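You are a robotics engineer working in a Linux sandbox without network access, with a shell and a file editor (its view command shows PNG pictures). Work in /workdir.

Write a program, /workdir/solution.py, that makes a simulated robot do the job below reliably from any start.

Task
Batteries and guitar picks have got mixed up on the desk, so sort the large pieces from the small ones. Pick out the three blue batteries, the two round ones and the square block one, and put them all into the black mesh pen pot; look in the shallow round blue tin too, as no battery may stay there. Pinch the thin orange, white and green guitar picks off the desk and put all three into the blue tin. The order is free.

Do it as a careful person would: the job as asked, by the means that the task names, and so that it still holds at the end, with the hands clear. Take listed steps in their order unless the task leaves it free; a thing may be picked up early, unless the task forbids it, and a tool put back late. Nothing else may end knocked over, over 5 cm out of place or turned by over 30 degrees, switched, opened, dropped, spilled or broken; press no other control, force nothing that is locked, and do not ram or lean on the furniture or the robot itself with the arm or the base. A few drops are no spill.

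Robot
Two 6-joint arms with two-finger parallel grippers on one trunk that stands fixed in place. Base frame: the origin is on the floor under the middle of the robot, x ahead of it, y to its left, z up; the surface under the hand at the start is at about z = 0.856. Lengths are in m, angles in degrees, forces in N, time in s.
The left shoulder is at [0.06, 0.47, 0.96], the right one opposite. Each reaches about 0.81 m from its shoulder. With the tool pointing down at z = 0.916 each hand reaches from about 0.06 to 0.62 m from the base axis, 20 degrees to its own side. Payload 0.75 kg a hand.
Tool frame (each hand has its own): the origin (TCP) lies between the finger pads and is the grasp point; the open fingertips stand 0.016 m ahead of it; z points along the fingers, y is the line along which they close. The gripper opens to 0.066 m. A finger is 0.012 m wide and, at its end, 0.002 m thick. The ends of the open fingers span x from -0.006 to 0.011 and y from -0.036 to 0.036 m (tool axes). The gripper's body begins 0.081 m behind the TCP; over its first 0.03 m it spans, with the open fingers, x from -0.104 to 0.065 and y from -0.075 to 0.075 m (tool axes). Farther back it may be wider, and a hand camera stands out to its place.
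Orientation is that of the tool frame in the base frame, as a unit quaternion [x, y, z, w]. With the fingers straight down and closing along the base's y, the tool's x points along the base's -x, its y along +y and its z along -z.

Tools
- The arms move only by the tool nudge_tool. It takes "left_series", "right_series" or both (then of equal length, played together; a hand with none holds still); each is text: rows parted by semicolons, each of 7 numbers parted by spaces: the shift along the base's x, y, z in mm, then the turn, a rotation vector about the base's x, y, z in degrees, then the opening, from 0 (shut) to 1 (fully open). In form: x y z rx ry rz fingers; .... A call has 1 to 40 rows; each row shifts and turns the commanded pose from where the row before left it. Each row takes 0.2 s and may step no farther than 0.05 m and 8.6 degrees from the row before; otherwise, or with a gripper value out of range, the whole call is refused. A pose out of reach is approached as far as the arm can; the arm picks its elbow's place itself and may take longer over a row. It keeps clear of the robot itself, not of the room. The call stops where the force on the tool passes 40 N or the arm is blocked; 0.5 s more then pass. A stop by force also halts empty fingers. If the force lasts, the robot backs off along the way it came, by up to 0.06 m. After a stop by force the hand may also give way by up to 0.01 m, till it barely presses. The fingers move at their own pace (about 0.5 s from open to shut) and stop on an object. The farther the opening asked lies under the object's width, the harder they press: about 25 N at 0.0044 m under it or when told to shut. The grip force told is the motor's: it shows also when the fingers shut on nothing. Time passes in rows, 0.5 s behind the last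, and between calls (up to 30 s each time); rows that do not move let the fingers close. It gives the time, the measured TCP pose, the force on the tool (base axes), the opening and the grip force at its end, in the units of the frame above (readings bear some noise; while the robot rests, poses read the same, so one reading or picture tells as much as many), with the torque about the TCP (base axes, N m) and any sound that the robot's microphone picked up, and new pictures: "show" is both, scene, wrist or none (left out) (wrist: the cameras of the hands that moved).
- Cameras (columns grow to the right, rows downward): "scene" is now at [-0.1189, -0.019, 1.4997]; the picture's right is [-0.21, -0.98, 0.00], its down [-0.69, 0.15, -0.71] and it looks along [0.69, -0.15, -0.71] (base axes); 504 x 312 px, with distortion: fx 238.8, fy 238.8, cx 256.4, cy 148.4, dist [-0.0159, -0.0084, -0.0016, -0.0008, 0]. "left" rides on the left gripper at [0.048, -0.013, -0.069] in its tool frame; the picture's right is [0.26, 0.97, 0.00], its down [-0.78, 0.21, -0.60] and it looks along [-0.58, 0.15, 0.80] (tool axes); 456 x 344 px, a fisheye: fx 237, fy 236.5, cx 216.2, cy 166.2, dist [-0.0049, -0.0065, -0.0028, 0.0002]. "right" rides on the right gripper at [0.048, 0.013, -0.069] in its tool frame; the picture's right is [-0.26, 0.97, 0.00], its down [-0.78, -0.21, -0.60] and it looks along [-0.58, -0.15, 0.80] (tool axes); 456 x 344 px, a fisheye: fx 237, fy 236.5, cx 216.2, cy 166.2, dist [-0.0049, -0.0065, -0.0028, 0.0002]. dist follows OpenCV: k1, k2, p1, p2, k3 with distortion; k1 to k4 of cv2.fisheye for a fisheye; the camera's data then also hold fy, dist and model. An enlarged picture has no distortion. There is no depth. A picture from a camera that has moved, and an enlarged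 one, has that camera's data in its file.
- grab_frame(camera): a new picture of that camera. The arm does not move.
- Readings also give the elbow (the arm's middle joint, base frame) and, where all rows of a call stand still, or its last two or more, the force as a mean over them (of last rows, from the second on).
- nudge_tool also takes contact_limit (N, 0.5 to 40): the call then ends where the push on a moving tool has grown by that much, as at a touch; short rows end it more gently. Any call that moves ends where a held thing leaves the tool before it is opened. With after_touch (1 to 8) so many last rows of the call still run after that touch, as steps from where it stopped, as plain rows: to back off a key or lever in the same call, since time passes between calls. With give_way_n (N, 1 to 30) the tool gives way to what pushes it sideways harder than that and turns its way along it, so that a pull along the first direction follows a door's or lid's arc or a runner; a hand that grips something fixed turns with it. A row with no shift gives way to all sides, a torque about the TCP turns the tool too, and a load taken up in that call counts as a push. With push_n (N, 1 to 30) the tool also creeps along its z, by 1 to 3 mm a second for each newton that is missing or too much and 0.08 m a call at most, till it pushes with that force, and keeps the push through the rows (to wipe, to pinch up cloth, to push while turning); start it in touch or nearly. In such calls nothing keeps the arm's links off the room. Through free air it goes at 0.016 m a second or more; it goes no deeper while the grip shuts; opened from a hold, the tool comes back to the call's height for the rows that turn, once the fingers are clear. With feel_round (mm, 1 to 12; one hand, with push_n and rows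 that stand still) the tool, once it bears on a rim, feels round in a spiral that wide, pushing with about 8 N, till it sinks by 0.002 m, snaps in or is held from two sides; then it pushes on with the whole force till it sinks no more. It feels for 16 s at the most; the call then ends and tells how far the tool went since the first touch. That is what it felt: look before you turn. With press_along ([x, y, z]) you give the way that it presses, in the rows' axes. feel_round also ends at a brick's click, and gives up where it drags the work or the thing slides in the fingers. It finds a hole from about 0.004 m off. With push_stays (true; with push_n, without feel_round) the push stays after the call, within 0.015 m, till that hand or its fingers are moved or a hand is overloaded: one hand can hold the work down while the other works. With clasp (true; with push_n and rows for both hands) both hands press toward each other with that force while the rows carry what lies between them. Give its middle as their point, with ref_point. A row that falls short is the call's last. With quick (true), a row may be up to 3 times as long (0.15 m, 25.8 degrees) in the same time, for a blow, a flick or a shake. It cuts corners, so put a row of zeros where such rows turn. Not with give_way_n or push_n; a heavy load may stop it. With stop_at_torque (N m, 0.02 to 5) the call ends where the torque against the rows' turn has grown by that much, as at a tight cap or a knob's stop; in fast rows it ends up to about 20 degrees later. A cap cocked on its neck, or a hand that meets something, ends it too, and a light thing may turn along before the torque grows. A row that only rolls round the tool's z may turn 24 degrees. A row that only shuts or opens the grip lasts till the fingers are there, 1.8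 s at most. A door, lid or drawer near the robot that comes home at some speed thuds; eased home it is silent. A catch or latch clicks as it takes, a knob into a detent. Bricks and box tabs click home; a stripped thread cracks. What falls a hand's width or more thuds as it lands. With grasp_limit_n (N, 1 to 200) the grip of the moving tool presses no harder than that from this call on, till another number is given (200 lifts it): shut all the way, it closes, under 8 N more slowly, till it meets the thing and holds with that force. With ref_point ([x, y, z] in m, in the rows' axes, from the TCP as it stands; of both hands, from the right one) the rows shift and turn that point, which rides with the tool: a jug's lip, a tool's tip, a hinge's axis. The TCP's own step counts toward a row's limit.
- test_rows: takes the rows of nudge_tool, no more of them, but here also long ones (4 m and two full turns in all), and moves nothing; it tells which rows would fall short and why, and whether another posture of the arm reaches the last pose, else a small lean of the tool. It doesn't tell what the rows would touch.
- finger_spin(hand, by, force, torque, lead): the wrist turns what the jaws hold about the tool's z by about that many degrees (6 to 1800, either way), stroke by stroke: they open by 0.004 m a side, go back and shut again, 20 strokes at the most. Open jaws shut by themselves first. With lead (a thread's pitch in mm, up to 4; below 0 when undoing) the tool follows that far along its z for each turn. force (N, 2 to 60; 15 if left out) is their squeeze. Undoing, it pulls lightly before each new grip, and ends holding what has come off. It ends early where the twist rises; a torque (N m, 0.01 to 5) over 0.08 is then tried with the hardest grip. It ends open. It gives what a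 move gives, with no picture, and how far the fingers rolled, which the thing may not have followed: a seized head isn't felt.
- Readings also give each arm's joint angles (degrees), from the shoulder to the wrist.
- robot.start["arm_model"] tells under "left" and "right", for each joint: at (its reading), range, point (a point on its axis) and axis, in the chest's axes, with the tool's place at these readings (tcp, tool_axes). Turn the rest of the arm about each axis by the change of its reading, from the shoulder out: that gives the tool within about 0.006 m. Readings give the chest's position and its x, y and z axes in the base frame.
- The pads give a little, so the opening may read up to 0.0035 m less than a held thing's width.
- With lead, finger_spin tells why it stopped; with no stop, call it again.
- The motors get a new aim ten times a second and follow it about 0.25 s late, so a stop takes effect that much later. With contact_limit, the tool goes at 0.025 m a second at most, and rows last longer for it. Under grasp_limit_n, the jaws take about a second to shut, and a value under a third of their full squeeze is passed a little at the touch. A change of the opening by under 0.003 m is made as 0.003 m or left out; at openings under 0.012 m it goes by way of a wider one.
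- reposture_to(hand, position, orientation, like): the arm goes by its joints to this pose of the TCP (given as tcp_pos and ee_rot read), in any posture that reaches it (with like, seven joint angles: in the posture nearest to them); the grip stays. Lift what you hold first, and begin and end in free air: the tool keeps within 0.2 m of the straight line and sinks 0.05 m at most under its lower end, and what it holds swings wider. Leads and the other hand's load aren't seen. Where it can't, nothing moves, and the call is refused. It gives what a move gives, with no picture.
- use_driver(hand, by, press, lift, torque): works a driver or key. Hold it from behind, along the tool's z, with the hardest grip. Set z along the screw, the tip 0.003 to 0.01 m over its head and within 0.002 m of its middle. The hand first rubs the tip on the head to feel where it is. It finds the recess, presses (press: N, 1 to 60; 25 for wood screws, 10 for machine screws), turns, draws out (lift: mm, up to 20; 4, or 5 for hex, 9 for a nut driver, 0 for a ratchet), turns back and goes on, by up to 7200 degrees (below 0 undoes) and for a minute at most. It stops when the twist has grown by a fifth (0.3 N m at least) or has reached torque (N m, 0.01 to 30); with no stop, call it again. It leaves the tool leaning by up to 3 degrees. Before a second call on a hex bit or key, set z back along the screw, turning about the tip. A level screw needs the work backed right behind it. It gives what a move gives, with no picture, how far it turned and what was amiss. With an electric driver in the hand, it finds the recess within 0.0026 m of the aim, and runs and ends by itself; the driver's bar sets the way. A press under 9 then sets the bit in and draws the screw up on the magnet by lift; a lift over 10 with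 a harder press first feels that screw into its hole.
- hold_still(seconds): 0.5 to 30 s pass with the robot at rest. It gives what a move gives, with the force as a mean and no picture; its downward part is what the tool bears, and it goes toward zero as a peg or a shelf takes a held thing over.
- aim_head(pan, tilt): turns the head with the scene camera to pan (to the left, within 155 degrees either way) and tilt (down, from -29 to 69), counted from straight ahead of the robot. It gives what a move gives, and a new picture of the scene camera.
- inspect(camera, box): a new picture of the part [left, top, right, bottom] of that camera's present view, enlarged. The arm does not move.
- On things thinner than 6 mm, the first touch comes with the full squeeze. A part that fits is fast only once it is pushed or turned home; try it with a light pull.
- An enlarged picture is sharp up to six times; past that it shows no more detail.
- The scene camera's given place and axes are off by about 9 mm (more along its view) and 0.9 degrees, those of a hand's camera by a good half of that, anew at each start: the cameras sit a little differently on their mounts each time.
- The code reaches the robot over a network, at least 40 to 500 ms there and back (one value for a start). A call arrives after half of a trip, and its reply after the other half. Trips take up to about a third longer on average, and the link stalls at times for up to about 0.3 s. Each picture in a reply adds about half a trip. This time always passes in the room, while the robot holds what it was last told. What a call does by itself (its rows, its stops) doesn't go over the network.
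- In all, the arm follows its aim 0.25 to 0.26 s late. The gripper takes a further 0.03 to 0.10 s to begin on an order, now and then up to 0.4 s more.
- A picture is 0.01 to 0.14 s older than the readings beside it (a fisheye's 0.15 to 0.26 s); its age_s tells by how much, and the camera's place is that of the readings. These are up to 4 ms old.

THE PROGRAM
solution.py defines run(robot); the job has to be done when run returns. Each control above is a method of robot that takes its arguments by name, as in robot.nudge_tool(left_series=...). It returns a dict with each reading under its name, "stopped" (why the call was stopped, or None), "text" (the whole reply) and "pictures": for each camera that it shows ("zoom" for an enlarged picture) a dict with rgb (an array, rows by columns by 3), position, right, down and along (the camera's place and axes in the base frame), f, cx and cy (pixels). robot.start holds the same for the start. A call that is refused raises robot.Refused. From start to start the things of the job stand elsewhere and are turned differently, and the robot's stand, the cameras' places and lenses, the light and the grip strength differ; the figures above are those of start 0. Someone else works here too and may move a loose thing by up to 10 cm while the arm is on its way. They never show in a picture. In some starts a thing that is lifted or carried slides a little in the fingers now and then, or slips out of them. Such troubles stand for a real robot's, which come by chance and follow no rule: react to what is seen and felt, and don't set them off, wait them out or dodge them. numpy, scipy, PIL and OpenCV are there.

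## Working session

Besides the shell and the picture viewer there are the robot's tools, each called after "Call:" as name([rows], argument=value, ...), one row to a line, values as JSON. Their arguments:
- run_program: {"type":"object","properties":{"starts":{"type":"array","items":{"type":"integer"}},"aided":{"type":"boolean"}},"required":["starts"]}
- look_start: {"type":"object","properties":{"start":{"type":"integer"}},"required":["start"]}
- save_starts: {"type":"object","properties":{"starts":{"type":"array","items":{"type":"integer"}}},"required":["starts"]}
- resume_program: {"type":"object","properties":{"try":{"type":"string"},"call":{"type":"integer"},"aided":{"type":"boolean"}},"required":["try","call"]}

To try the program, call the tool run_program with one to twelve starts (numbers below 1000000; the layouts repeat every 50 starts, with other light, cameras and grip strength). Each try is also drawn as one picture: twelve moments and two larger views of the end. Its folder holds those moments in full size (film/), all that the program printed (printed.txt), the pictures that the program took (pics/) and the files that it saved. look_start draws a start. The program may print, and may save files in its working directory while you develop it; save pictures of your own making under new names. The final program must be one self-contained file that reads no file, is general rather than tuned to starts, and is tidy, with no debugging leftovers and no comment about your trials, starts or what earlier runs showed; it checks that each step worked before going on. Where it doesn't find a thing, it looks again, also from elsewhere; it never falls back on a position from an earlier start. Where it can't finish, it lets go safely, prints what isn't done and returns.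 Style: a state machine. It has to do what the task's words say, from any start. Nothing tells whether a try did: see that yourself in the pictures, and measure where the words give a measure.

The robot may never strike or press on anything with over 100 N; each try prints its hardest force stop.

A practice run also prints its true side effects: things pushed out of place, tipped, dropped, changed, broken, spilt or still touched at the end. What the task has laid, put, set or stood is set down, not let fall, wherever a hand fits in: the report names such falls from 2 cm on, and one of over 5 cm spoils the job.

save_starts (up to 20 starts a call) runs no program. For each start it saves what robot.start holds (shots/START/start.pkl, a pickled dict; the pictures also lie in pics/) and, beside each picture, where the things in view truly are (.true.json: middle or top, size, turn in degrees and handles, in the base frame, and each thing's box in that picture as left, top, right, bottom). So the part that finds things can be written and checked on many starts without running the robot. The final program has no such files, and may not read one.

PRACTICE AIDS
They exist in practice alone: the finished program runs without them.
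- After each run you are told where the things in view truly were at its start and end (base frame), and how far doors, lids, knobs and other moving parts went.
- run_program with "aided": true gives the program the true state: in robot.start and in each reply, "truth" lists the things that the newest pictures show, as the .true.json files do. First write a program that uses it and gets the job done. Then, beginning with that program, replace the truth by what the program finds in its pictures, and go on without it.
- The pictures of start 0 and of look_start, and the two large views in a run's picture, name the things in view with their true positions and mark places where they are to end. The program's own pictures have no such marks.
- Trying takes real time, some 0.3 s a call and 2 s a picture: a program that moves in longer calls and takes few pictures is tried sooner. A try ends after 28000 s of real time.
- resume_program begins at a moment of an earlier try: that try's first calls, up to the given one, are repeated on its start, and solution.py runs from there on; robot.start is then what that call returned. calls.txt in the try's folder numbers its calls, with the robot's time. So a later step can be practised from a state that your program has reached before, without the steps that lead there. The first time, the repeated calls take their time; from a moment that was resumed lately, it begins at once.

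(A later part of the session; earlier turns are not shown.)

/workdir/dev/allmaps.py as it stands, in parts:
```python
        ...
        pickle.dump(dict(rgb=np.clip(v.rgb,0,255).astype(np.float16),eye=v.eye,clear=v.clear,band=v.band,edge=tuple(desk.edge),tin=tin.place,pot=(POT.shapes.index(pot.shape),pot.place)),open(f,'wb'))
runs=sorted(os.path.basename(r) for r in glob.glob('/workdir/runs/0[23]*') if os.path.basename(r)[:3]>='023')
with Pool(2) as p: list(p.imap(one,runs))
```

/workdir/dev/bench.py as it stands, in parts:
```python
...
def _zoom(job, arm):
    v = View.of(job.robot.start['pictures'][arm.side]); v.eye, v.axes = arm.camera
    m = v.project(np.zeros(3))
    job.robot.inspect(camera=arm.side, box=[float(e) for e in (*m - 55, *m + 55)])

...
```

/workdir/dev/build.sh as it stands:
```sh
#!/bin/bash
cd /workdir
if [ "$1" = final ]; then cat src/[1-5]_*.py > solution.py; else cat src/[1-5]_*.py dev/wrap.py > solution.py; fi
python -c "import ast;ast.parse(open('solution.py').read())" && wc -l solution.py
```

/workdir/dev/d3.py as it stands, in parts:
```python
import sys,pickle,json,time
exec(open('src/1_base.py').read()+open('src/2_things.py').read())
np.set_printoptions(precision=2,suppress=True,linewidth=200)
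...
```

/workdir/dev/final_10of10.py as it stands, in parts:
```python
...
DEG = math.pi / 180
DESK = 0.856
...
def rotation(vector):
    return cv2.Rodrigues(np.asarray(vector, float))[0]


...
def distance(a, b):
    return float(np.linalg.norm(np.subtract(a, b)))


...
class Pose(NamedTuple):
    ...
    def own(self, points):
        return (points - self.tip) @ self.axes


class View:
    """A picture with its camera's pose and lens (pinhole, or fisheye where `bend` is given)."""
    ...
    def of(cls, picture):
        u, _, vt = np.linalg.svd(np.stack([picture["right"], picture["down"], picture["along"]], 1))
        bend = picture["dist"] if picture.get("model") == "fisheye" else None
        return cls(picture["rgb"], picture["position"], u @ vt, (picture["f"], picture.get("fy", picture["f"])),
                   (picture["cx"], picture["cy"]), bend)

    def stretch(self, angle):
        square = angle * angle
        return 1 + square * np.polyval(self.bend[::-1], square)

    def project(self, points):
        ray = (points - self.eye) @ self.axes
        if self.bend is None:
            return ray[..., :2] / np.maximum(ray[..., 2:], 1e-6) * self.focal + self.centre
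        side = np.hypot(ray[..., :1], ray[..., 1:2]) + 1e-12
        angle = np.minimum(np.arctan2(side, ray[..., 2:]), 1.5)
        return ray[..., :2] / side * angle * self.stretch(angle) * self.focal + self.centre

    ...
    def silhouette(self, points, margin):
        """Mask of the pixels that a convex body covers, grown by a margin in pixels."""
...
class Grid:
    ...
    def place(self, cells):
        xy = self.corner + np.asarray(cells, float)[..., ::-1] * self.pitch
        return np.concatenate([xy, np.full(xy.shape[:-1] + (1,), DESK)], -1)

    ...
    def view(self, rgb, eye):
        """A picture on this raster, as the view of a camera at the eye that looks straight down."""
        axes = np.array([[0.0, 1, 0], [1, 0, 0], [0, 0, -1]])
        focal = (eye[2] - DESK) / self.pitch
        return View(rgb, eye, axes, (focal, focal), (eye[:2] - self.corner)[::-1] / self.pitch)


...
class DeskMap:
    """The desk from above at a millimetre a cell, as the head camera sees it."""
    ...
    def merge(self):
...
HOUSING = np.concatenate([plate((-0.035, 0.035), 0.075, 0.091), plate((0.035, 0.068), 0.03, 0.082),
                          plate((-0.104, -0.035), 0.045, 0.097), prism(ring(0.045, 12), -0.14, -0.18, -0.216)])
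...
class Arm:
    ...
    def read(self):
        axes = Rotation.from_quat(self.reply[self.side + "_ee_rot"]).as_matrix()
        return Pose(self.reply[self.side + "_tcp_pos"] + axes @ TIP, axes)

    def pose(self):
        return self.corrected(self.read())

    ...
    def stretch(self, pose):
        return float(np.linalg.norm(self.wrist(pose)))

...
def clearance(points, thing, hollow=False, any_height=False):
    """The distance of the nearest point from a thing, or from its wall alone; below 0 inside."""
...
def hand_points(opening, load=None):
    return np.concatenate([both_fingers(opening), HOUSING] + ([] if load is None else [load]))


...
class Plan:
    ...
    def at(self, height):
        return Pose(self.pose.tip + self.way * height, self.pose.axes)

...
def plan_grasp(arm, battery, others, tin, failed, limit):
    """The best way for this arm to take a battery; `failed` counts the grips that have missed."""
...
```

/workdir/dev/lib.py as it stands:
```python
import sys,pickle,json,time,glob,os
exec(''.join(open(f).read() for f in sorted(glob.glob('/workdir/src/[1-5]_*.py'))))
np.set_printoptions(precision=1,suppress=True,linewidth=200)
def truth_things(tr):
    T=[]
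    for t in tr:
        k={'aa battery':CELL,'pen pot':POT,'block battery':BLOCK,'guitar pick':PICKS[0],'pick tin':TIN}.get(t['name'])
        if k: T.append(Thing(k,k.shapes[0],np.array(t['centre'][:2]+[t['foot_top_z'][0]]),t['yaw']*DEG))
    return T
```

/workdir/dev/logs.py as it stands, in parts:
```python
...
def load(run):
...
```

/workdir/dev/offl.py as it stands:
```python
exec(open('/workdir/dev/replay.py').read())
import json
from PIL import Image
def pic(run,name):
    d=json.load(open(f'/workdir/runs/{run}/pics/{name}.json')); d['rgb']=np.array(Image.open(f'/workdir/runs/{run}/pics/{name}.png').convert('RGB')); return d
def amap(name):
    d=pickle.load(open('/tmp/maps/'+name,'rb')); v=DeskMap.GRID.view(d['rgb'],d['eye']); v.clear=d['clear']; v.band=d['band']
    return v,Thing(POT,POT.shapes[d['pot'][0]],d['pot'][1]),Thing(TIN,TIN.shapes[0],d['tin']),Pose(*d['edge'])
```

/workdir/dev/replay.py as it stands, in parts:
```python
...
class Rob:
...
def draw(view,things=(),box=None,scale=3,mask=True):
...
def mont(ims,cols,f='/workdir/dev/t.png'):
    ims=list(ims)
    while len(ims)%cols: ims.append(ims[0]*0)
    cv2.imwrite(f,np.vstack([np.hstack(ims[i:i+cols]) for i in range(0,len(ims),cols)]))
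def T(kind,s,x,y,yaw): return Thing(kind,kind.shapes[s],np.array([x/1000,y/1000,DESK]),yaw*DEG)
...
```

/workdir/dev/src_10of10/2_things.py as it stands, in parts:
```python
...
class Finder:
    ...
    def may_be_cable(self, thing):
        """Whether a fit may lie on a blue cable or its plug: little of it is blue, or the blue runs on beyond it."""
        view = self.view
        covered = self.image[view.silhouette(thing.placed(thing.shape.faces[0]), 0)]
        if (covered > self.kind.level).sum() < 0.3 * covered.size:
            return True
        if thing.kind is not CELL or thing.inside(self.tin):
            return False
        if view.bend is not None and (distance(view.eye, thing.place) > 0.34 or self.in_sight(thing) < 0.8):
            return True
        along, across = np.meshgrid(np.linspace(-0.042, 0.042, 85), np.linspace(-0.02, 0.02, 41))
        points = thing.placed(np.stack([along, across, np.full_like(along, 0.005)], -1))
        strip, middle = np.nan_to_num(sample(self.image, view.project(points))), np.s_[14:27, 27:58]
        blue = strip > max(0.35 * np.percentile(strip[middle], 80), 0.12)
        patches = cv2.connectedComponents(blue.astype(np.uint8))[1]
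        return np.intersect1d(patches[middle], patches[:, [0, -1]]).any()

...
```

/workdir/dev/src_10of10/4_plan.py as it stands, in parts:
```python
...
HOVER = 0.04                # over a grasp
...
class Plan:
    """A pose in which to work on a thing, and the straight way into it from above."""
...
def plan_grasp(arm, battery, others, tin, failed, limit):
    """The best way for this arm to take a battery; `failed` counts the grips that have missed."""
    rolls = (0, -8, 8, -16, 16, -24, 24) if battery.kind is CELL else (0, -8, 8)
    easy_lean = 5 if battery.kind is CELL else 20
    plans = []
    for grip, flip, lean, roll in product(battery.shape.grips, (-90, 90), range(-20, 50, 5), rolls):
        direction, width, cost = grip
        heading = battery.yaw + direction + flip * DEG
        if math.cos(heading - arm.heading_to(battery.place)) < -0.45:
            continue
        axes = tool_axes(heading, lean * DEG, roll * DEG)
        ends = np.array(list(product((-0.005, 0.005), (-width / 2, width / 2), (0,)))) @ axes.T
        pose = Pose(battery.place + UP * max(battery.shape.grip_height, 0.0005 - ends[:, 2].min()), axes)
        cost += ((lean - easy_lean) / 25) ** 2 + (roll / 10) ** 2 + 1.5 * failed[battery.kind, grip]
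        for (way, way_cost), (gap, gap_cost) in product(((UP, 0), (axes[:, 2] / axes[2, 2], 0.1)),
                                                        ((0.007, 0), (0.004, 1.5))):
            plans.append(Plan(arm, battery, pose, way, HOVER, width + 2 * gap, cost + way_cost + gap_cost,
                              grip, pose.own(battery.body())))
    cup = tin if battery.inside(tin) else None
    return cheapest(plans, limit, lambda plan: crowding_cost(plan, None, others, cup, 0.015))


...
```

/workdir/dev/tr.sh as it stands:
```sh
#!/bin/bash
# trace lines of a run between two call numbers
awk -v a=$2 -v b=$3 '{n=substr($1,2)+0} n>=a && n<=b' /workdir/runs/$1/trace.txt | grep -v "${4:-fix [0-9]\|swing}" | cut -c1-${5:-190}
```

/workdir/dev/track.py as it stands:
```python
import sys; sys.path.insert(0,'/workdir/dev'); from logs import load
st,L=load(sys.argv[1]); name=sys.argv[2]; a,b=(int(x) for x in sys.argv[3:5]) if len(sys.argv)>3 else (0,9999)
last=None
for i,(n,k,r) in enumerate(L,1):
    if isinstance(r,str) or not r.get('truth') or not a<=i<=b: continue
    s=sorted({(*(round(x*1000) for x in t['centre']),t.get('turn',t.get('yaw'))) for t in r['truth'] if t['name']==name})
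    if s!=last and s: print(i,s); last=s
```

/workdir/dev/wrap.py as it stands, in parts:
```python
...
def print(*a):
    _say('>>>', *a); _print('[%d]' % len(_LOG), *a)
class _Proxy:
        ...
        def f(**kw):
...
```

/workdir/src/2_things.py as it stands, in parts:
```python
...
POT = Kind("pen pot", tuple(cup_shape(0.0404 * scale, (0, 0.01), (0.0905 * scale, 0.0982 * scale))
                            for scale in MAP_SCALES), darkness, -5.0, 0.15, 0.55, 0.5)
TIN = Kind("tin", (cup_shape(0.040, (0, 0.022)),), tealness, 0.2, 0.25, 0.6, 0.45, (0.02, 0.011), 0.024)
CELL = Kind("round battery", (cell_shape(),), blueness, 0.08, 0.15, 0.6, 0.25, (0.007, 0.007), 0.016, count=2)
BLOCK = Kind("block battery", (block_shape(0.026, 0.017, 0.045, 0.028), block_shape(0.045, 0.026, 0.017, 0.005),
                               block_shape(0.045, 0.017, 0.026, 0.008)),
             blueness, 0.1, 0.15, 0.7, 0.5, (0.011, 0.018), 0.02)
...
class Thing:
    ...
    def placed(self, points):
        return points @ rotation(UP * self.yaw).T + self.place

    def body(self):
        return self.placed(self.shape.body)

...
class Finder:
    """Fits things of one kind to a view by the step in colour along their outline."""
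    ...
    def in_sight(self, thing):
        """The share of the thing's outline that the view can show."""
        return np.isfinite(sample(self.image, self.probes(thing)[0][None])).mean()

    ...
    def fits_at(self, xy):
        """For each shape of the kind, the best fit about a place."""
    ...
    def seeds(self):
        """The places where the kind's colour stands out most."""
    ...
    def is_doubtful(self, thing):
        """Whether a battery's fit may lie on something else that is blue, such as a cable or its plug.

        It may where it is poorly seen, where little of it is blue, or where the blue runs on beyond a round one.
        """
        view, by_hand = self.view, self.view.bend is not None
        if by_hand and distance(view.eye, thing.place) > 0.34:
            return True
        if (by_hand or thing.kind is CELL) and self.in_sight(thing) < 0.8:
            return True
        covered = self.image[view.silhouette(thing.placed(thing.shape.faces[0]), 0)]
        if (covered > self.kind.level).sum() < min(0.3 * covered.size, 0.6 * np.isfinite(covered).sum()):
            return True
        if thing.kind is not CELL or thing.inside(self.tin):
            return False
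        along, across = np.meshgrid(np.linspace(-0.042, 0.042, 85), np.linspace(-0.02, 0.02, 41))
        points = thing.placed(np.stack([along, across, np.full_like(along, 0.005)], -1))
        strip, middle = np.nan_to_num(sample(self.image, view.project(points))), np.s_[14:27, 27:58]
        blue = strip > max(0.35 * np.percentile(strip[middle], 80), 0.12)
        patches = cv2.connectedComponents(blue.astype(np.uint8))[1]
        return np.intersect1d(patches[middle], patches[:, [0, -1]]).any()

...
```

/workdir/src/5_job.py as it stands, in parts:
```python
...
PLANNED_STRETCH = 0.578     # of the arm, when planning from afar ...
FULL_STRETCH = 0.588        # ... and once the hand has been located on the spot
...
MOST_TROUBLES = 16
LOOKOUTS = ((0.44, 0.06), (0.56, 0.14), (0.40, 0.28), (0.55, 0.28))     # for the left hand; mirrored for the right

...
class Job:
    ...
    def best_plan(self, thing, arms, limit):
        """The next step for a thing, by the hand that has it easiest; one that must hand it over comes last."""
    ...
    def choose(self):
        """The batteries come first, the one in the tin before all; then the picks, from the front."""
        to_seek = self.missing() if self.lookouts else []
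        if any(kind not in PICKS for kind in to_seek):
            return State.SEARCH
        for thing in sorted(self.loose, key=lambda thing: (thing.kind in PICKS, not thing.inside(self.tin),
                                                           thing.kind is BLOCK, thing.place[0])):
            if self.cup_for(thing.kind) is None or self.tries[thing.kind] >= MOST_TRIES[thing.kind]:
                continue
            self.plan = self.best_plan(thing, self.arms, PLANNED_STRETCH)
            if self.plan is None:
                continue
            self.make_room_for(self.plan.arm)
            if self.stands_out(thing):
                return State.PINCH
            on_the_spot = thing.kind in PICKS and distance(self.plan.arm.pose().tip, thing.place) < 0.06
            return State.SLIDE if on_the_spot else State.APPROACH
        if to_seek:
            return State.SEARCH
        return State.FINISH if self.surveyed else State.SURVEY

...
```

```bash
cd /workdir && sed -i "s/\[:3\]>='023'/[:3]>='034'/" dev/allmaps.py && OMP_NUM_THREADS=1 python3 dev/allmaps.py; python3 - <<'E'
exec(open('/workdir/dev/offl.py').read())
ims=[]
for name in sorted(n for n in os.listdir('/tmp/maps') if '_start4_' in n or '_start54_' in n):
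    v,pot,tin,edge=amap(name); f=Finder(v,BLOCK,pot,tin)
    xy=[s for s in f.seeds() if s[1]>0.08 and s[0]>0.55]
    if not xy: continue
    fits=f.fits_at(xy[0]); o=[]
    for t in fits:
        c=f.image[v.silhouette(t.placed(t.shape.faces[0]),0)]
        o.append('(%d,%d,%d) s%.2f all%.2f vis%.2f in%.2f %s'%(*((t.place[:2]-pot.place[:2])*1000),t.yaw/DEG,t.score,(c>.1).mean(),(c>.1).sum()/np.isfinite(c).sum(),f.in_sight(t),f.is_doubtful(t)))
    print(name[:-4],' | '.join(o))
    ims.append(draw(v,fits[:1],box=(v.project(np.append(xy[0],DESK+0.02)),45),scale=3,mask=False)[::-1,::-1])
mont(ims,4)
E
```

```text
025_start4_005 (97,47,131) s0.80 all0.30 vis0.70 in0.55 False | (121,43,87) s0.97 all0.28 vis0.82 in0.44 False | (115,42,83) s0.98 all0.27 vis0.77 in0.46 False
025_start4_244 (153,172,166) s0.12 all0.25 vis0.25 in1.00 True | (153,185,0) s0.18 all0.34 vis0.34 in1.00 False | (158,191,90) s0.18 all0.25 vis0.25 in1.00 True
029_start54_005 (94,46,45) s0.83 all0.28 vis0.76 in0.45 False | (120,43,88) s0.95 all0.26 vis0.76 in0.46 False | (114,43,81) s0.99 all0.26 vis0.72 in0.46 False
034_start4_005 (97,48,131) s0.80 all0.31 vis0.70 in0.55 False | (122,43,84) s0.98 all0.28 vis0.81 in0.44 False | (115,43,83) s0.98 all0.27 vis0.77 in0.46 False
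034_start4_194 (100,51,10) s0.59 all0.21 vis0.50 in0.45 True | (122,41,83) s0.83 all0.15 vis0.65 in0.40 False | (102,52,0) s0.78 all0.21 vis0.58 in0.49 True
034_start54_005 (92,47,75) s0.99 all0.31 vis0.77 in0.52 False | (120,43,85) s0.96 all0.28 vis0.82 in0.44 False | (114,44,81) s0.99 all0.28 vis0.74 in0.46 False
034_start54_206 (100,50,5) s0.55 all0.20 vis0.46 in0.46 True | (112,48,-1) s0.74 all0.16 vis0.61 in0.43 False | (102,52,0) s0.77 all0.19 vis0.51 in0.51 True
```

View /workdir/dev/t.png

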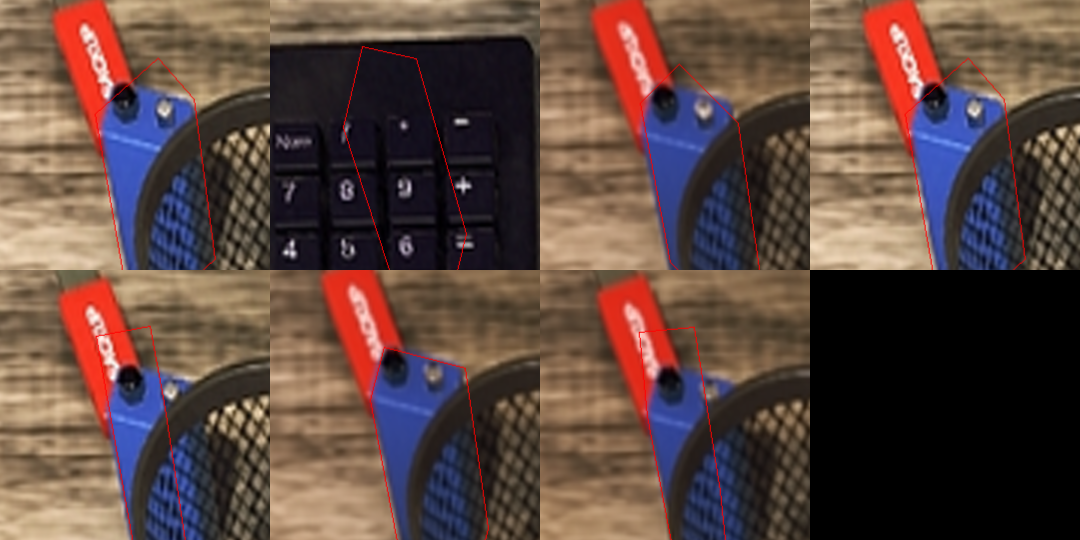

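```bash
cd /workdir && python3 - <<'E'
import sys; sys.path.insert(0,'dev'); from sub import sub
sub('src/2_things.py','''        view, by_hand = self.view, self.view.bend is not None
        if by_hand and distance(view.eye, thing.place) > 0.34:
            return True
        if (by_hand or thing.kind is CELL) and self.in_sight(thing) < 0.8:
            return True
''','''        view = self.view
        if self.in_sight(thing) < 0.8 or view.bend is not None and distance(view.eye, thing.place) > 0.34:
            return True
''')
sub('src/2_things.py','< min(0.3 * covered.size, 0.6 * np.isfinite(covered).sum()):','< 0.3 * covered.size:')
E
cat > dev/feas.py <<'E'
exec(open('/workdir/dev/replay.py').read())
start,L=load('034_start54'); rob=Rob(); rob.start=start
arm=Arm(rob,'left',None); rng=np.random.default_rng(0)
def trial(n=24):
    res=[]
    for k in range(n):
        arm.shift=np.array([-8,6,-4])/1000+rng.normal(0,0.006,3); arm.turn=rotation((np.array([-1,1.5,0.5])+rng.normal(0,2,3))*DEG)
        blk=T(BLOCK,0,581+rng.normal(0,3),121+rng.normal(0,3),75+rng.normal(0,4)); pot=T(POT,1,488.9,79.3,0); tin=T(TIN,0,424.8,-43.5,0)
        t=time.time(); p=[plan_grasp(arm,blk,[pot,tin],tin,Counter(),lim) for lim in (PLANNED_STRETCH,FULL_STRETCH)]; t=time.time()-t
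        def d(q):
            if q is None: return 'None'
            z=q.pose.axes[:,2]; pts=hand_points(q.opening); room=min(clearance(q.at(s*q.hover).placed(pts),pot) for s in (0,.25,.5,1))
            return 'c%4.1f w%d tilt%d roll%d st%d room%d z%d low%d'%(q.cost,q.grip[1]*1000,math.degrees(math.acos(-z[2])),math.degrees(math.asin(q.pose.axes[2,1])),1000*max(arm.stretch(q.pose),arm.stretch(q.at(q.hover))),room*1000,(q.pose.tip[2]-DESK)*1000,(q.pose.placed(HOUSING)[:,2].min()-DESK)*1000)
        res.append('%-55s | %-55s %.1fs'%(d(p[0]),d(p[1]),t))
    print('\n'.join(res))
trial(14)
E
python3 dev/feas.py
```

```text
c 6.5 w26 tilt21 roll-8 st574 room3 z28 low77           | c 6.5 w26 tilt21 roll-8 st574 room3 z28 low77           0.1s
None                                                    | c13.9 w26 tilt21 roll-8 st585 room-2 z28 low77          0.1s
c 8.1 w26 tilt21 roll-8 st573 room2 z28 low77           | c 8.1 w26 tilt21 roll-8 st573 room2 z28 low77           0.1s
None                                                    | c10.1 w26 tilt21 roll-8 st580 room0 z28 low77           0.1s
c 7.5 w26 tilt21 roll-8 st577 room2 z28 low77           | c 7.5 w26 tilt21 roll-8 st577 room2 z28 low77           0.1s
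c 3.2 w17 tilt30 roll8 st577 room34 z28 low60           | c 3.2 w17 tilt30 roll8 st577 room34 z28 low60           0.1s
None                                                    | c 4.2 w17 tilt40 roll8 st582 room37 z28 low42           0.1s
c 3.1 w17 tilt30 roll7 st576 room32 z28 low60           | c 3.1 w17 tilt30 roll7 st576 room32 z28 low60           0.1s
c 7.6 w26 tilt21 roll-8 st568 room3 z28 low77           | c 5.4 w17 tilt45 roll8 st587 room49 z28 low33           0.1s
None                                                    | c 4.5 w17 tilt40 roll8 st585 room42 z28 low42           0.1s
c11.5 w26 tilt26 roll-8 st564 room-2 z28 low68          | c10.3 w26 tilt21 roll-8 st582 room1 z28 low77           0.1s
None                                                    | None                                                    0.1s
None                                                    | None                                                    0.1s
c 9.7 w26 tilt16 roll-8 st575 room0 z28 low84           | c 4.3 w17 tilt30 roll8 st586 room38 z28 low60           0.1s
```

```bash
cd /workdir && python3 - <<'E'
import sys; sys.path.insert(0,'dev'); from sub import sub
sub('src/4_plan.py','''    """The best way for this arm to take a battery; `failed` counts the grips that have missed."""
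    rolls = (0, -8, 8, -16, 16, -24, 24) if battery.kind is CELL else (0, -8, 8)
    easy_lean = 5 if battery.kind is CELL else 20
    plans = []
    for grip, flip, lean, roll in product(battery.shape.grips, (-90, 90), range(-20, 50, 5), rolls):
        direction, width, cost = grip
        heading = battery.yaw + direction + flip * DEG
''','''    """The best way for this arm to take a battery; `failed` counts the grips that have missed.

    Where room or reach is short, the fingers may come a little askew; the battery turns as they shut.
    """
    easy_lean, most_roll = (5, 24) if battery.kind is CELL else (20, 16)
    plans = []
    for grip, flip, skew, lean, roll in product(battery.shape.grips, (-90, 90), (0, -12, 12), range(-20, 50, 5),
                                                range(-most_roll, most_roll + 1, 8)):
        direction, width, cost = grip
        gripped = replace(battery, yaw=battery.yaw + skew * DEG)
        heading = gripped.yaw + direction + flip * DEG
''')
sub('src/4_plan.py','''        cost += ((lean - easy_lean) / 25) ** 2 + (roll / 10) ** 2 + 1.5 * failed[battery.kind, grip]
''','''        cost += ((lean - easy_lean) / 25) ** 2 + (roll / 10) ** 2 + (skew / 7) ** 2 + 1.5 * failed[battery.kind, grip]
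        load = pose.own(gripped.body())
''')
sub('src/4_plan.py','''            plans.append(Plan(arm, battery, pose, way, HOVER, width + 2 * gap, cost + way_cost + gap_cost,
                              grip, pose.own(battery.body())))
''','''            plans.append(Plan(arm, battery, pose, way, HOVER, width + 2 * gap, cost + way_cost + gap_cost, grip, load))
''')
sub('src/5_job.py','''            self.plan = self.best_plan(thing, self.arms, PLANNED_STRETCH)
''','''            self.plan = (self.best_plan(thing, self.arms, PLANNED_STRETCH)
                         or self.best_plan(thing, self.arms, FULL_STRETCH))
''')
sub('src/5_job.py','''LOOKOUTS = ((0.44, 0.06), (0.56, 0.14), (0.40, 0.28), (0.55, 0.28))     # for the left hand; mirrored for the right''','''LOOKOUTS = ((0.44, 0.06), (0.56, 0.14), (0.58, 0.22), (0.55, 0.28), (0.40, 0.28))   # mirrored for the right hand''')
E
awk 'length>120{print FILENAME": "FNR": "length}' src/*.py; python3 dev/feas.py
```

```text
c 4.4 w26 tilt25 roll-16 st567 room10 z28 low71         | c 4.4 w26 tilt25 roll-16 st567 room10 z28 low71         0.2s
c 5.4 w17 tilt38 roll16 st577 room38 z28 low46          | c 5.3 w17 tilt33 roll16 st580 room35 z28 low55          0.2s
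c 5.1 w17 tilt29 roll16 st577 room32 z28 low63          | c 5.1 w17 tilt29 roll16 st577 room32 z28 low63          0.2s
c 4.8 w17 tilt33 roll16 st574 room35 z28 low55          | c 4.8 w17 tilt33 roll16 st574 room35 z28 low55          0.2s
c 5.2 w26 tilt25 roll-16 st569 room8 z28 low71          | c 5.2 w26 tilt25 roll-16 st569 room8 z28 low71          0.3s
c 3.2 w17 tilt30 roll8 st577 room34 z28 low60           | c 3.2 w17 tilt30 roll8 st577 room34 z28 low60           0.2s
c 4.1 w17 tilt33 roll16 st567 room26 z28 low55          | c 4.1 w17 tilt33 roll16 st567 room26 z28 low55          0.1s
c 3.1 w17 tilt30 roll7 st576 room32 z28 low60           | c 3.1 w17 tilt30 roll7 st576 room32 z28 low60           0.1s
c 4.2 w17 tilt29 roll16 st569 room32 z28 low63          | c 4.2 w17 tilt29 roll16 st569 room32 z28 low63          0.2s
c 4.2 w17 tilt33 roll16 st568 room28 z28 low55          | c 4.2 w17 tilt33 roll16 st568 room28 z28 low55          0.2s
c 6.7 w26 tilt25 roll-16 st576 room6 z28 low71          | c 6.7 w26 tilt25 roll-16 st576 room6 z28 low71          0.3s
c 5.4 w17 tilt38 roll16 st577 room34 z28 low46          | c 5.3 w17 tilt33 roll16 st579 room30 z28 low55          0.3s
c 4.9 w17 tilt33 roll16 st576 room30 z28 low55          | c 4.9 w17 tilt33 roll16 st576 room30 z28 low55          0.2s
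c 3.7 w17 tilt25 roll16 st562 room25 z28 low71          | c 3.7 w17 tilt25 roll16 st562 room25 z28 low71          0.2s
```

```bash
cd /workdir && python3 - <<'E'
import sys; sys.path.insert(0,'dev'); from sub import sub
sub('src/4_plan.py','''    Where room or reach is short, the fingers may come a little askew; the battery turns as they shut.
    """
    easy_lean, most_roll = (5, 24) if battery.kind is CELL else (20, 16)
    plans = []
    for grip, flip, skew, lean, roll in product(battery.shape.grips, (-90, 90), (0, -12, 12), range(-20, 50, 5),
''','''    Where room or reach is short, the fingers may come askew to the block, opened wider; it turns as they shut.
    """
    easy_lean, most_roll, skews, widening = (5, 24, (0,), 0) if battery.kind is CELL else (20, 16, (0, -12, 12), 0.0003)
    plans = []
    for grip, flip, skew, lean, roll in product(battery.shape.grips, (-90, 90), skews, range(-20, 50, 5),
''')
sub('src/4_plan.py','(skew / 7) ** 2','(skew / 10) ** 2')
sub('src/4_plan.py','''        load = pose.own(gripped.body())
''','''        load, span = pose.own(gripped.body()), width + widening * (abs(roll) + abs(skew))
''')
sub('src/4_plan.py','HOVER, width + 2 * gap, cost + way_cost','HOVER, span + 2 * gap, cost + way_cost')
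E
awk 'length>120{print FILENAME": "FNR": "length}' src/*.py; python3 dev/feas.py | cut -c1-56; dev/build.sh
```

```text
c 4.7 w17 tilt40 roll8 st573 room42 z28 low42           
c 4.5 w17 tilt40 roll8 st573 room34 z28 low42           
c 4.7 w17 tilt40 roll8 st572 room40 z28 low42           
c 4.1 w17 tilt40 roll7 st568 room36 z28 low42           
c 4.8 w17 tilt40 roll8 st575 room39 z28 low42           
c 3.0 w17 tilt30 roll8 st558 room23 z28 low60           
c 3.5 w17 tilt40 roll8 st558 room26 z28 low42           
c 2.9 w17 tilt30 roll8 st557 room21 z28 low60           
c 3.7 w17 tilt35 roll8 st567 room36 z28 low51           
c 3.5 w17 tilt40 roll8 st559 room28 z28 low42           
c 5.7 w17 tilt33 roll15 st569 room27 z28 low55          
c 4.5 w17 tilt40 roll8 st572 room29 z28 low42           
c 4.1 w17 tilt40 roll8 st568 room30 z28 low42           
c 3.4 w17 tilt30 roll8 st565 room27 z28 low60           
1783 solution.py
```

Call:
run_program(starts=[4,54,104], aided=true)

```text
start 4: the program ran to its end; ended at 588 s after 203 calls; force stops 0; side effects: none; picture: runs/035_start4/film.png
truly, at the start (base frame, m): aa battery middle [0.43, -0.05, 0.867], turned -90.0 degrees; pen pot middle [0.495, 0.071, 0.905], turned -79.0 degrees; aa battery middle [0.443, -0.276, 0.863], turned -47.0 degrees; block battery middle [0.591, 0.119, 0.88], turned 74.0 degrees; guitar pick middle [0.457, 0.18, 0.857], turned 112.0 degrees; pick tin middle [0.43, -0.05, 0.867], turned -90.0 degrees; guitar pick middle [0.347, -0.232, 0.857], turned -12.0 degrees; guitar pick middle [0.532, -0.125, 0.857], turned 160.0 degrees; patch cable plug middle [0.613, -0.12, 0.862], turned 180.0 degrees; patch cable plug middle [0.613, -0.075, 0.862], turned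 -180.0 degrees; left click button middle [0.621, 0.047, 0.876], slid to -0.0 (shut 0.0, open 0.001); number pad comma key middle [0.594, 0.224, 0.873], slid to -0.0 (shut 0.0, open 0.003); right click button middle [0.626, 0.011, 0.876], slid to -0.0 (shut 0.0, open 0.001); number pad dot key middle [0.594, 0.243, 0.873], slid to -0.0 (shut 0.0, open 0.003); number pad Ent key middle [0.613, 0.224, 0.873], slid to -0.0 (shut 0.0, open 0.003)
truly, at the end (base frame, m): aa battery middle [0.406, 0.133, 0.867], turned -122.0 degrees; pen pot middle [0.423, 0.123, 0.905], turned -77.0 degrees; block battery middle [0.431, 0.117, 0.88], turned 57.0 degrees; guitar pick middle [0.419, -0.056, 0.862], turned -166.0 degrees; pick tin middle [0.43, -0.05, 0.867], turned -90.0 degrees; guitar pick middle [0.428, -0.048, 0.861], turned -11.0 degrees; guitar pick middle [0.44, -0.054, 0.861], turned -13.0 degrees; Space key middle [0.587, 0.51, 0.873], slid to -0.0 (shut 0.0, open 0.003); right Alt key middle [0.589, 0.44, 0.873], slid to -0.0 (shut 0.0, open 0.003); Sys key middle [0.589, 0.416, 0.873], slid to -0.0 (shut 0.0, open 0.003); Menu key middle [0.59, 0.393, 0.873], slid to -0.0 (shut 0.0, open 0.003); talk button middle [0.417, 0.741, 0.894], slid to -0.0 (shut 0.0, open 0.002); Alt key middle [0.585, 0.581, 0.873], slid to -0.0 (shut 0.0, open 0.003); right Ctrl key middle [0.591, 0.369, 0.873], slid to -0.0 (shut 0.0, open 0.003); Fn key middle [0.584, 0.604, 0.873], slid to -0.0 (shut 0.0, open 0.003); Left key middle [0.591, 0.342, 0.873], slid to -0.0 (shut 0.0, open 0.003)
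truly, parts that move: left click button slides from 0 (shut) to 1 (open) mm: -0 at the start, -0 to -0 on the way, -0 at the end; number pad comma key slides from 0 (shut) to 3 (open) mm: -0 at the start, -0 to -0 on the way, -0 at the end; right click button slides from 0 (shut) to 1 (open) mm: -0 at the start, -0 to -0 on the way, -0 at the end; number pad dot key slides from 0 (shut) to 3 (open) mm: -0 at the start, -0 to -0 on the way, -0 at the end; number pad Ent key slides from 0 (shut) to 3 (open) mm: -0 at the start, -0 to -0 on the way, -0 at the end; Space key slides from 0 (shut) to 3 (open) mm: -0 at the start, -0 to -0 on the way, -0 at the end; right Alt key slides from 0 (shut) to 3 (open) mm: -0 at the start, -0 to -0 on the way, -0 at the end; Sys key slides from 0 (shut) to 3 (open) mm: -0 at the start, -0 to -0 on the way, -0 at the end
[203] The batteries are in the pen pot and the picks are in the tin.
pr SU ch SEARCH ch SEARCH ch SEARCH ch SEARCH + + + as s P as s s P as s s ch pi SU P ch SU ch fi t=587 cpu=49

start 54: the program ran to its end; ended at 687 s after 231 calls; force stops 0; side effects: none; picture: runs/035_start54/film.png
truly, at the start (base frame, m): aa battery middle [0.43, -0.05, 0.867], turned -90.0 degrees; pen pot middle [0.495, 0.071, 0.905], turned -79.0 degrees; aa battery middle [0.443, -0.276, 0.863], turned -47.0 degrees; block battery middle [0.591, 0.119, 0.88], turned 74.0 degrees; guitar pick middle [0.457, 0.179, 0.857], turned 112.0 degrees; pick tin middle [0.43, -0.05, 0.867], turned -90.0 degrees; guitar pick middle [0.347, -0.232, 0.857], turned -12.0 degrees; guitar pick middle [0.532, -0.125, 0.857], turned 160.0 degrees; patch cable plug middle [0.613, -0.12, 0.862], turned 180.0 degrees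; number pad comma key middle [0.594, 0.224, 0.873], slid to -0.0 (shut 0.0, open 0.003); left click button middle [0.621, 0.047, 0.876], slid to -0.0 (shut 0.0, open 0.001); number pad dot key middle [0.594, 0.243, 0.873], slid to -0.0 (shut 0.0, open 0.003); patch cable plug middle [0.613, -0.075, 0.862], turned 180.0 degrees; right click button middle [0.626, 0.011, 0.876], slid to -0.0 (shut 0.0, open 0.001); number pad 0 key middle [0.593, 0.271, 0.873], slid to -0.0 (shut 0.0, open 0.003)
truly, at the end (base frame, m): aa battery middle [0.515, 0.064, 0.867], turned -123.0 degrees; pen pot middle [0.499, 0.075, 0.905], turned -79.0 degrees; aa battery middle [0.483, 0.086, 0.867], turned 55.0 degrees; block battery middle [0.493, 0.079, 0.884], turned 145.0 degrees; guitar pick middle [0.414, -0.043, 0.861], turned -136.0 degrees; pick tin middle [0.43, -0.05, 0.867], turned -90.0 degrees; guitar pick middle [0.432, -0.044, 0.861], turned -5.0 degrees; guitar pick middle [0.437, -0.071, 0.861], turned -10.0 degrees; Space key middle [0.587, 0.51, 0.873], slid to -0.0 (shut 0.0, open 0.003); right Shift key middle [0.609, 0.384, 0.873], slid to -0.0 (shut 0.0, open 0.003); Enter key middle [0.628, 0.379, 0.873], slid to -0.0 (shut 0.0, open 0.003); computer keyboard middle [0.633, 0.428, 0.863], turned -89.0 degrees; Shift key middle [0.603, 0.619, 0.873], slid to -0.0 (shut 0.0, open 0.003); number pad 0 key middle [0.593, 0.271, 0.873], slid to -0.0 (shut 0.0, open 0.003); backslash key middle [0.647, 0.373, 0.873], slid to -0.0 (shut 0.0, open 0.003); Del key middle [0.648, 0.344, 0.873], slid to -0.0 (shut 0.0, open 0.003)
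truly, parts that move: number pad comma key slides from 0 (shut) to 3 (open) mm: -0 at the start, -0 to -0 on the way, -0 at the end; left click button slides from 0 (shut) to 1 (open) mm: -0 at the start, -0 to -0 on the way, -0 at the end; number pad dot key slides from 0 (shut) to 3 (open) mm: -0 at the start, -0 to -0 on the way, -0 at the end; right click button slides from 0 (shut) to 1 (open) mm: -0 at the start, -0 to -0 on the way, -0 at the end; number pad 0 key slides from 0 (shut) to 3 (open) mm: -0 at the start, -0 to -0 on the way, -0 at the end; Space key slides from 0 (shut) to 3 (open) mm: -0 at the start, -0 to -0 on the way, -0 at the end; right Alt key slides from 0 (shut) to 3 (open) mm: -0 at the start, -0 to -0 on the way, -0 at the end; Sys key slides from 0 (shut) to 3 (open) mm: -0 at the start, -0 to -0 on the way, -0 at the end
[231] The batteries are in the pen pot and the picks are in the tin.
pr SU ch SEARCH ch SEARCH + + + as s P as s s P SU as as s s P as s s P ch SU ch fi t=686 cpu=54

start 104: the program ran to its end; ended at 596 s after 185 calls; force stops 0; side effects: none; picture: runs/035_start104/film.png
truly, at the start (base frame, m): aa battery middle [0.43, -0.05, 0.867], turned -90.0 degrees; pen pot middle [0.495, 0.071, 0.905], turned -79.0 degrees; aa battery middle [0.443, -0.276, 0.863], turned -47.0 degrees; block battery middle [0.591, 0.119, 0.88], turned 74.0 degrees; guitar pick middle [0.457, 0.179, 0.857], turned 112.0 degrees; pick tin middle [0.43, -0.05, 0.867], turned -90.0 degrees; guitar pick middle [0.347, -0.232, 0.857], turned -12.0 degrees; guitar pick middle [0.532, -0.125, 0.857], turned 160.0 degrees; left click button middle [0.621, 0.047, 0.876], slid to -0.0 (shut 0.0, open 0.001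); patch cable plug middle [0.613, -0.12, 0.862], turned 180.0 degrees; number pad comma key middle [0.594, 0.224, 0.873], slid to -0.0 (shut 0.0, open 0.003); right click button middle [0.626, 0.011, 0.876], slid to -0.0 (shut 0.0, open 0.001); number pad dot key middle [0.594, 0.243, 0.873], slid to -0.0 (shut 0.0, open 0.003); patch cable plug middle [0.613, -0.075, 0.862], turned 180.0 degrees
truly, at the end (base frame, m): aa battery middle [0.516, 0.08, 0.867], turned -65.0 degrees; pen pot middle [0.498, 0.073, 0.905], turned -79.0 degrees; aa battery middle [0.487, 0.058, 0.867], turned -34.0 degrees; block battery middle [0.483, 0.081, 0.884], turned 143.0 degrees; guitar pick middle [0.427, -0.063, 0.862], turned -135.0 degrees; pick tin middle [0.43, -0.05, 0.867], turned -90.0 degrees; guitar pick middle [0.428, -0.048, 0.861], turned -18.0 degrees; guitar pick middle [0.442, -0.053, 0.862], turned -14.0 degrees; right Alt key middle [0.589, 0.439, 0.873], slid to -0.0 (shut 0.0, open 0.003); Space key middle [0.587, 0.51, 0.873], slid to -0.0 (shut 0.0, open 0.003); Sys key middle [0.589, 0.416, 0.873], slid to -0.0 (shut 0.0, open 0.003); Menu key middle [0.59, 0.392, 0.873], slid to -0.0 (shut 0.0, open 0.003); right Ctrl key middle [0.591, 0.369, 0.873], slid to -0.0 (shut 0.0, open 0.003); Left key middle [0.591, 0.342, 0.873], slid to -0.0 (shut 0.0, open 0.003); talk button middle [0.417, 0.741, 0.894], slid to -0.0 (shut 0.0, open 0.002); right Shift key middle [0.609, 0.384, 0.873], slid to -0.0 (shut 0.0, open 0.003)
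truly, parts that move: left click button slides from 0 (shut) to 1 (open) mm: -0 at the start, -0 to -0 on the way, -0 at the end; number pad comma key slides from 0 (shut) to 3 (open) mm: -0 at the start, -0 to -0 on the way, -0 at the end; right click button slides from 0 (shut) to 1 (open) mm: -0 at the start, -0 to -0 on the way, -0 at the end; number pad dot key slides from 0 (shut) to 3 (open) mm: -0 at the start, -0 to -0 on the way, -0 at the end; Space key slides from 0 (shut) to 3 (open) mm: -0 at the start, -0 to -0 on the way, -0 at the end; right Alt key slides from 0 (shut) to 3 (open) mm: -0 at the start, -0 to -0 on the way, -0 at the end; Sys key slides from 0 (shut) to 3 (open) mm: -0 at the start, -0 to -0 on the way, -0 at the end; Menu key slides from 0 (shut) to 3 (open) mm: -0 at the start, -0 to -0 on the way, -0 at the end
[185] The batteries are in the pen pot and the picks are in the tin.
pr SU ch SEARCH ch SEARCH ch SEARCH + + + as s P as s s P as s s P ch SU ch fi t=593 cpu=44
```

```bash
cd /workdir && python dev/track.py 035_start4 'pen pot' | head -12; python dev/track.py 035_start4 'aa battery' | tail -8; dev/tr.sh 035_start4 56 75 | cut -c1-170 | grep -v glide | head -24; python3 - <<'E'
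exec(open('/workdir/dev/offl.py').read())
run='035_start4'
ns=sorted(int(os.path.basename(f)[:3]) for f in glob.glob(f'/workdir/runs/{run}/pics/*_zoom.png'))[-6:]
desk=DeskMap.__new__(DeskMap); desk.tilt=np.eye(3); desk.edge=None
desk.tiles=[View.of(pic(run,'%03d_zoom'%k)) for k in ns]; desk.merge()
mont([draw(desk.view,[],scale=1,mask=False)[::-1,::-1][100:540,200:800]],1)
E
```

```text
1 [(495, 71, 905, -79.0)]
26 [(421, 121, 905, -78.0)]
53 [(423, 123, 905, -78.0)]
86 [(423, 123, 905, -77.0)]
63 [(421, 122, 867, -133.0), (443, -276, 899, -48.0)]
64 [(401, 130, 1007, -32.0), (421, 122, 867, -133.0)]
65 [(416, 124, 1000, -32.0), (421, 122, 867, -133.0)]
66 [(418, 126, 995, -32.0), (421, 122, 867, -133.0)]
67 [(417, 115, 967, 59.0), (421, 122, 867, -133.0)]
68 [(421, 114, 955, 58.0), (421, 122, 867, -133.0)]
69 [(412, 130, 867, -130.0), (434, 113, 867, 60.0)]
86 [(406, 133, 867, -122.0), (439, 112, 867, 56.0)]
[56]   r travel tip [ 456.9 -299.   150.2] err [ 6.8 -7.2 15.2] rot [-1.1 -1.6 -0.7] F [18.3  9.6  3.3] w 28.2
[56]     seen round0(450.0,-291.8,132;0.82) -> round0(450.4,-291.4,132;0.96)
[56]     round0(450.4,-291.4,132;0.96) right c0.2 lean0 roll0 st462 z3 op28 goal None over -123.9
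[56] == GRASP t=123
[57]   r travel tip [ 448.  -294.3   68. ] err [-2.4 -2.9  4.5] rot [ 0.1 -0.2 -0.2] F [4.  1.9 6.7] w 28.2
[58]     seen round0(450.4,-291.4,132;0.96) -> round0(450.4,-291.2,133;0.96)
[59]     seen round0(450.4,-291.2,133;0.96) -> round0(450.4,-291.2,133;0.95)
[60]     seen round0(450.4,-291.2,133;0.95) -> round0(450.3,-291.2,133;0.92)
[62]   fingers 0.0 -> 13.2
[63] == CARRY t=137
[64]   r travel tip [412.3 125.7 151.2] err [-8.6 13.9  6.3] rot [ 2.3  0.6 -0.1] F [-3.6 -5.   2.6] w 13.2
[64]     seen pen p0(423.4,115.8,0;0.75) -> pen p0(424.7,117.8,0;0.73)
[64]     pen p0(424.7,117.8,0;0.73) right c5.1 lean55 roll0 st546 z106 op21
[64] == RELEASE t=143
[65]   r travel tip [426.8 119.4 144.3] err [ 0.1 -1.7 -4.4] rot [-0.3  0.1 -0.2] F [-15.9 -21.7  -4.9] w 13.2
[66]     seen pen p0(424.7,117.8,0;0.73) -> pen p0(424.4,117.5,0;0.77)
[69]   fingers 21.2 -> 21.3
[71]   r travel tip [421.6 112.8 149.4] err [-0.3 -0.7  4.5] rot [-2.8 -0.1 -2.5] F [ 4.7  6.6 -5.1] w 21.3
[71]     seen pen p0(424.4,117.5,0;0.77) -> pen p0(424.7,118.3,0;0.77)
[71] == CHOOSE t=166
[72]   r travel tip [ 351.4 -467.6  263.1] err [ 1.4  2.4 19.1] rot [2.6 1.3 0.4] F [13.2  1.5  5.6] w 21.3
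[72]     block2(599.7,102.9,102;0.85) left c3.4 lean36 roll8 st553 z8 op33 goal None over -283.8
[72] == APPROACH t=173
[73]   l travel tip [566.5 194.  132.8] err [ 3.8  3.1 -7.6] rot [-0.7  0.8  0.2] F [-16.9   7.4  -2.6] w 33.0
```

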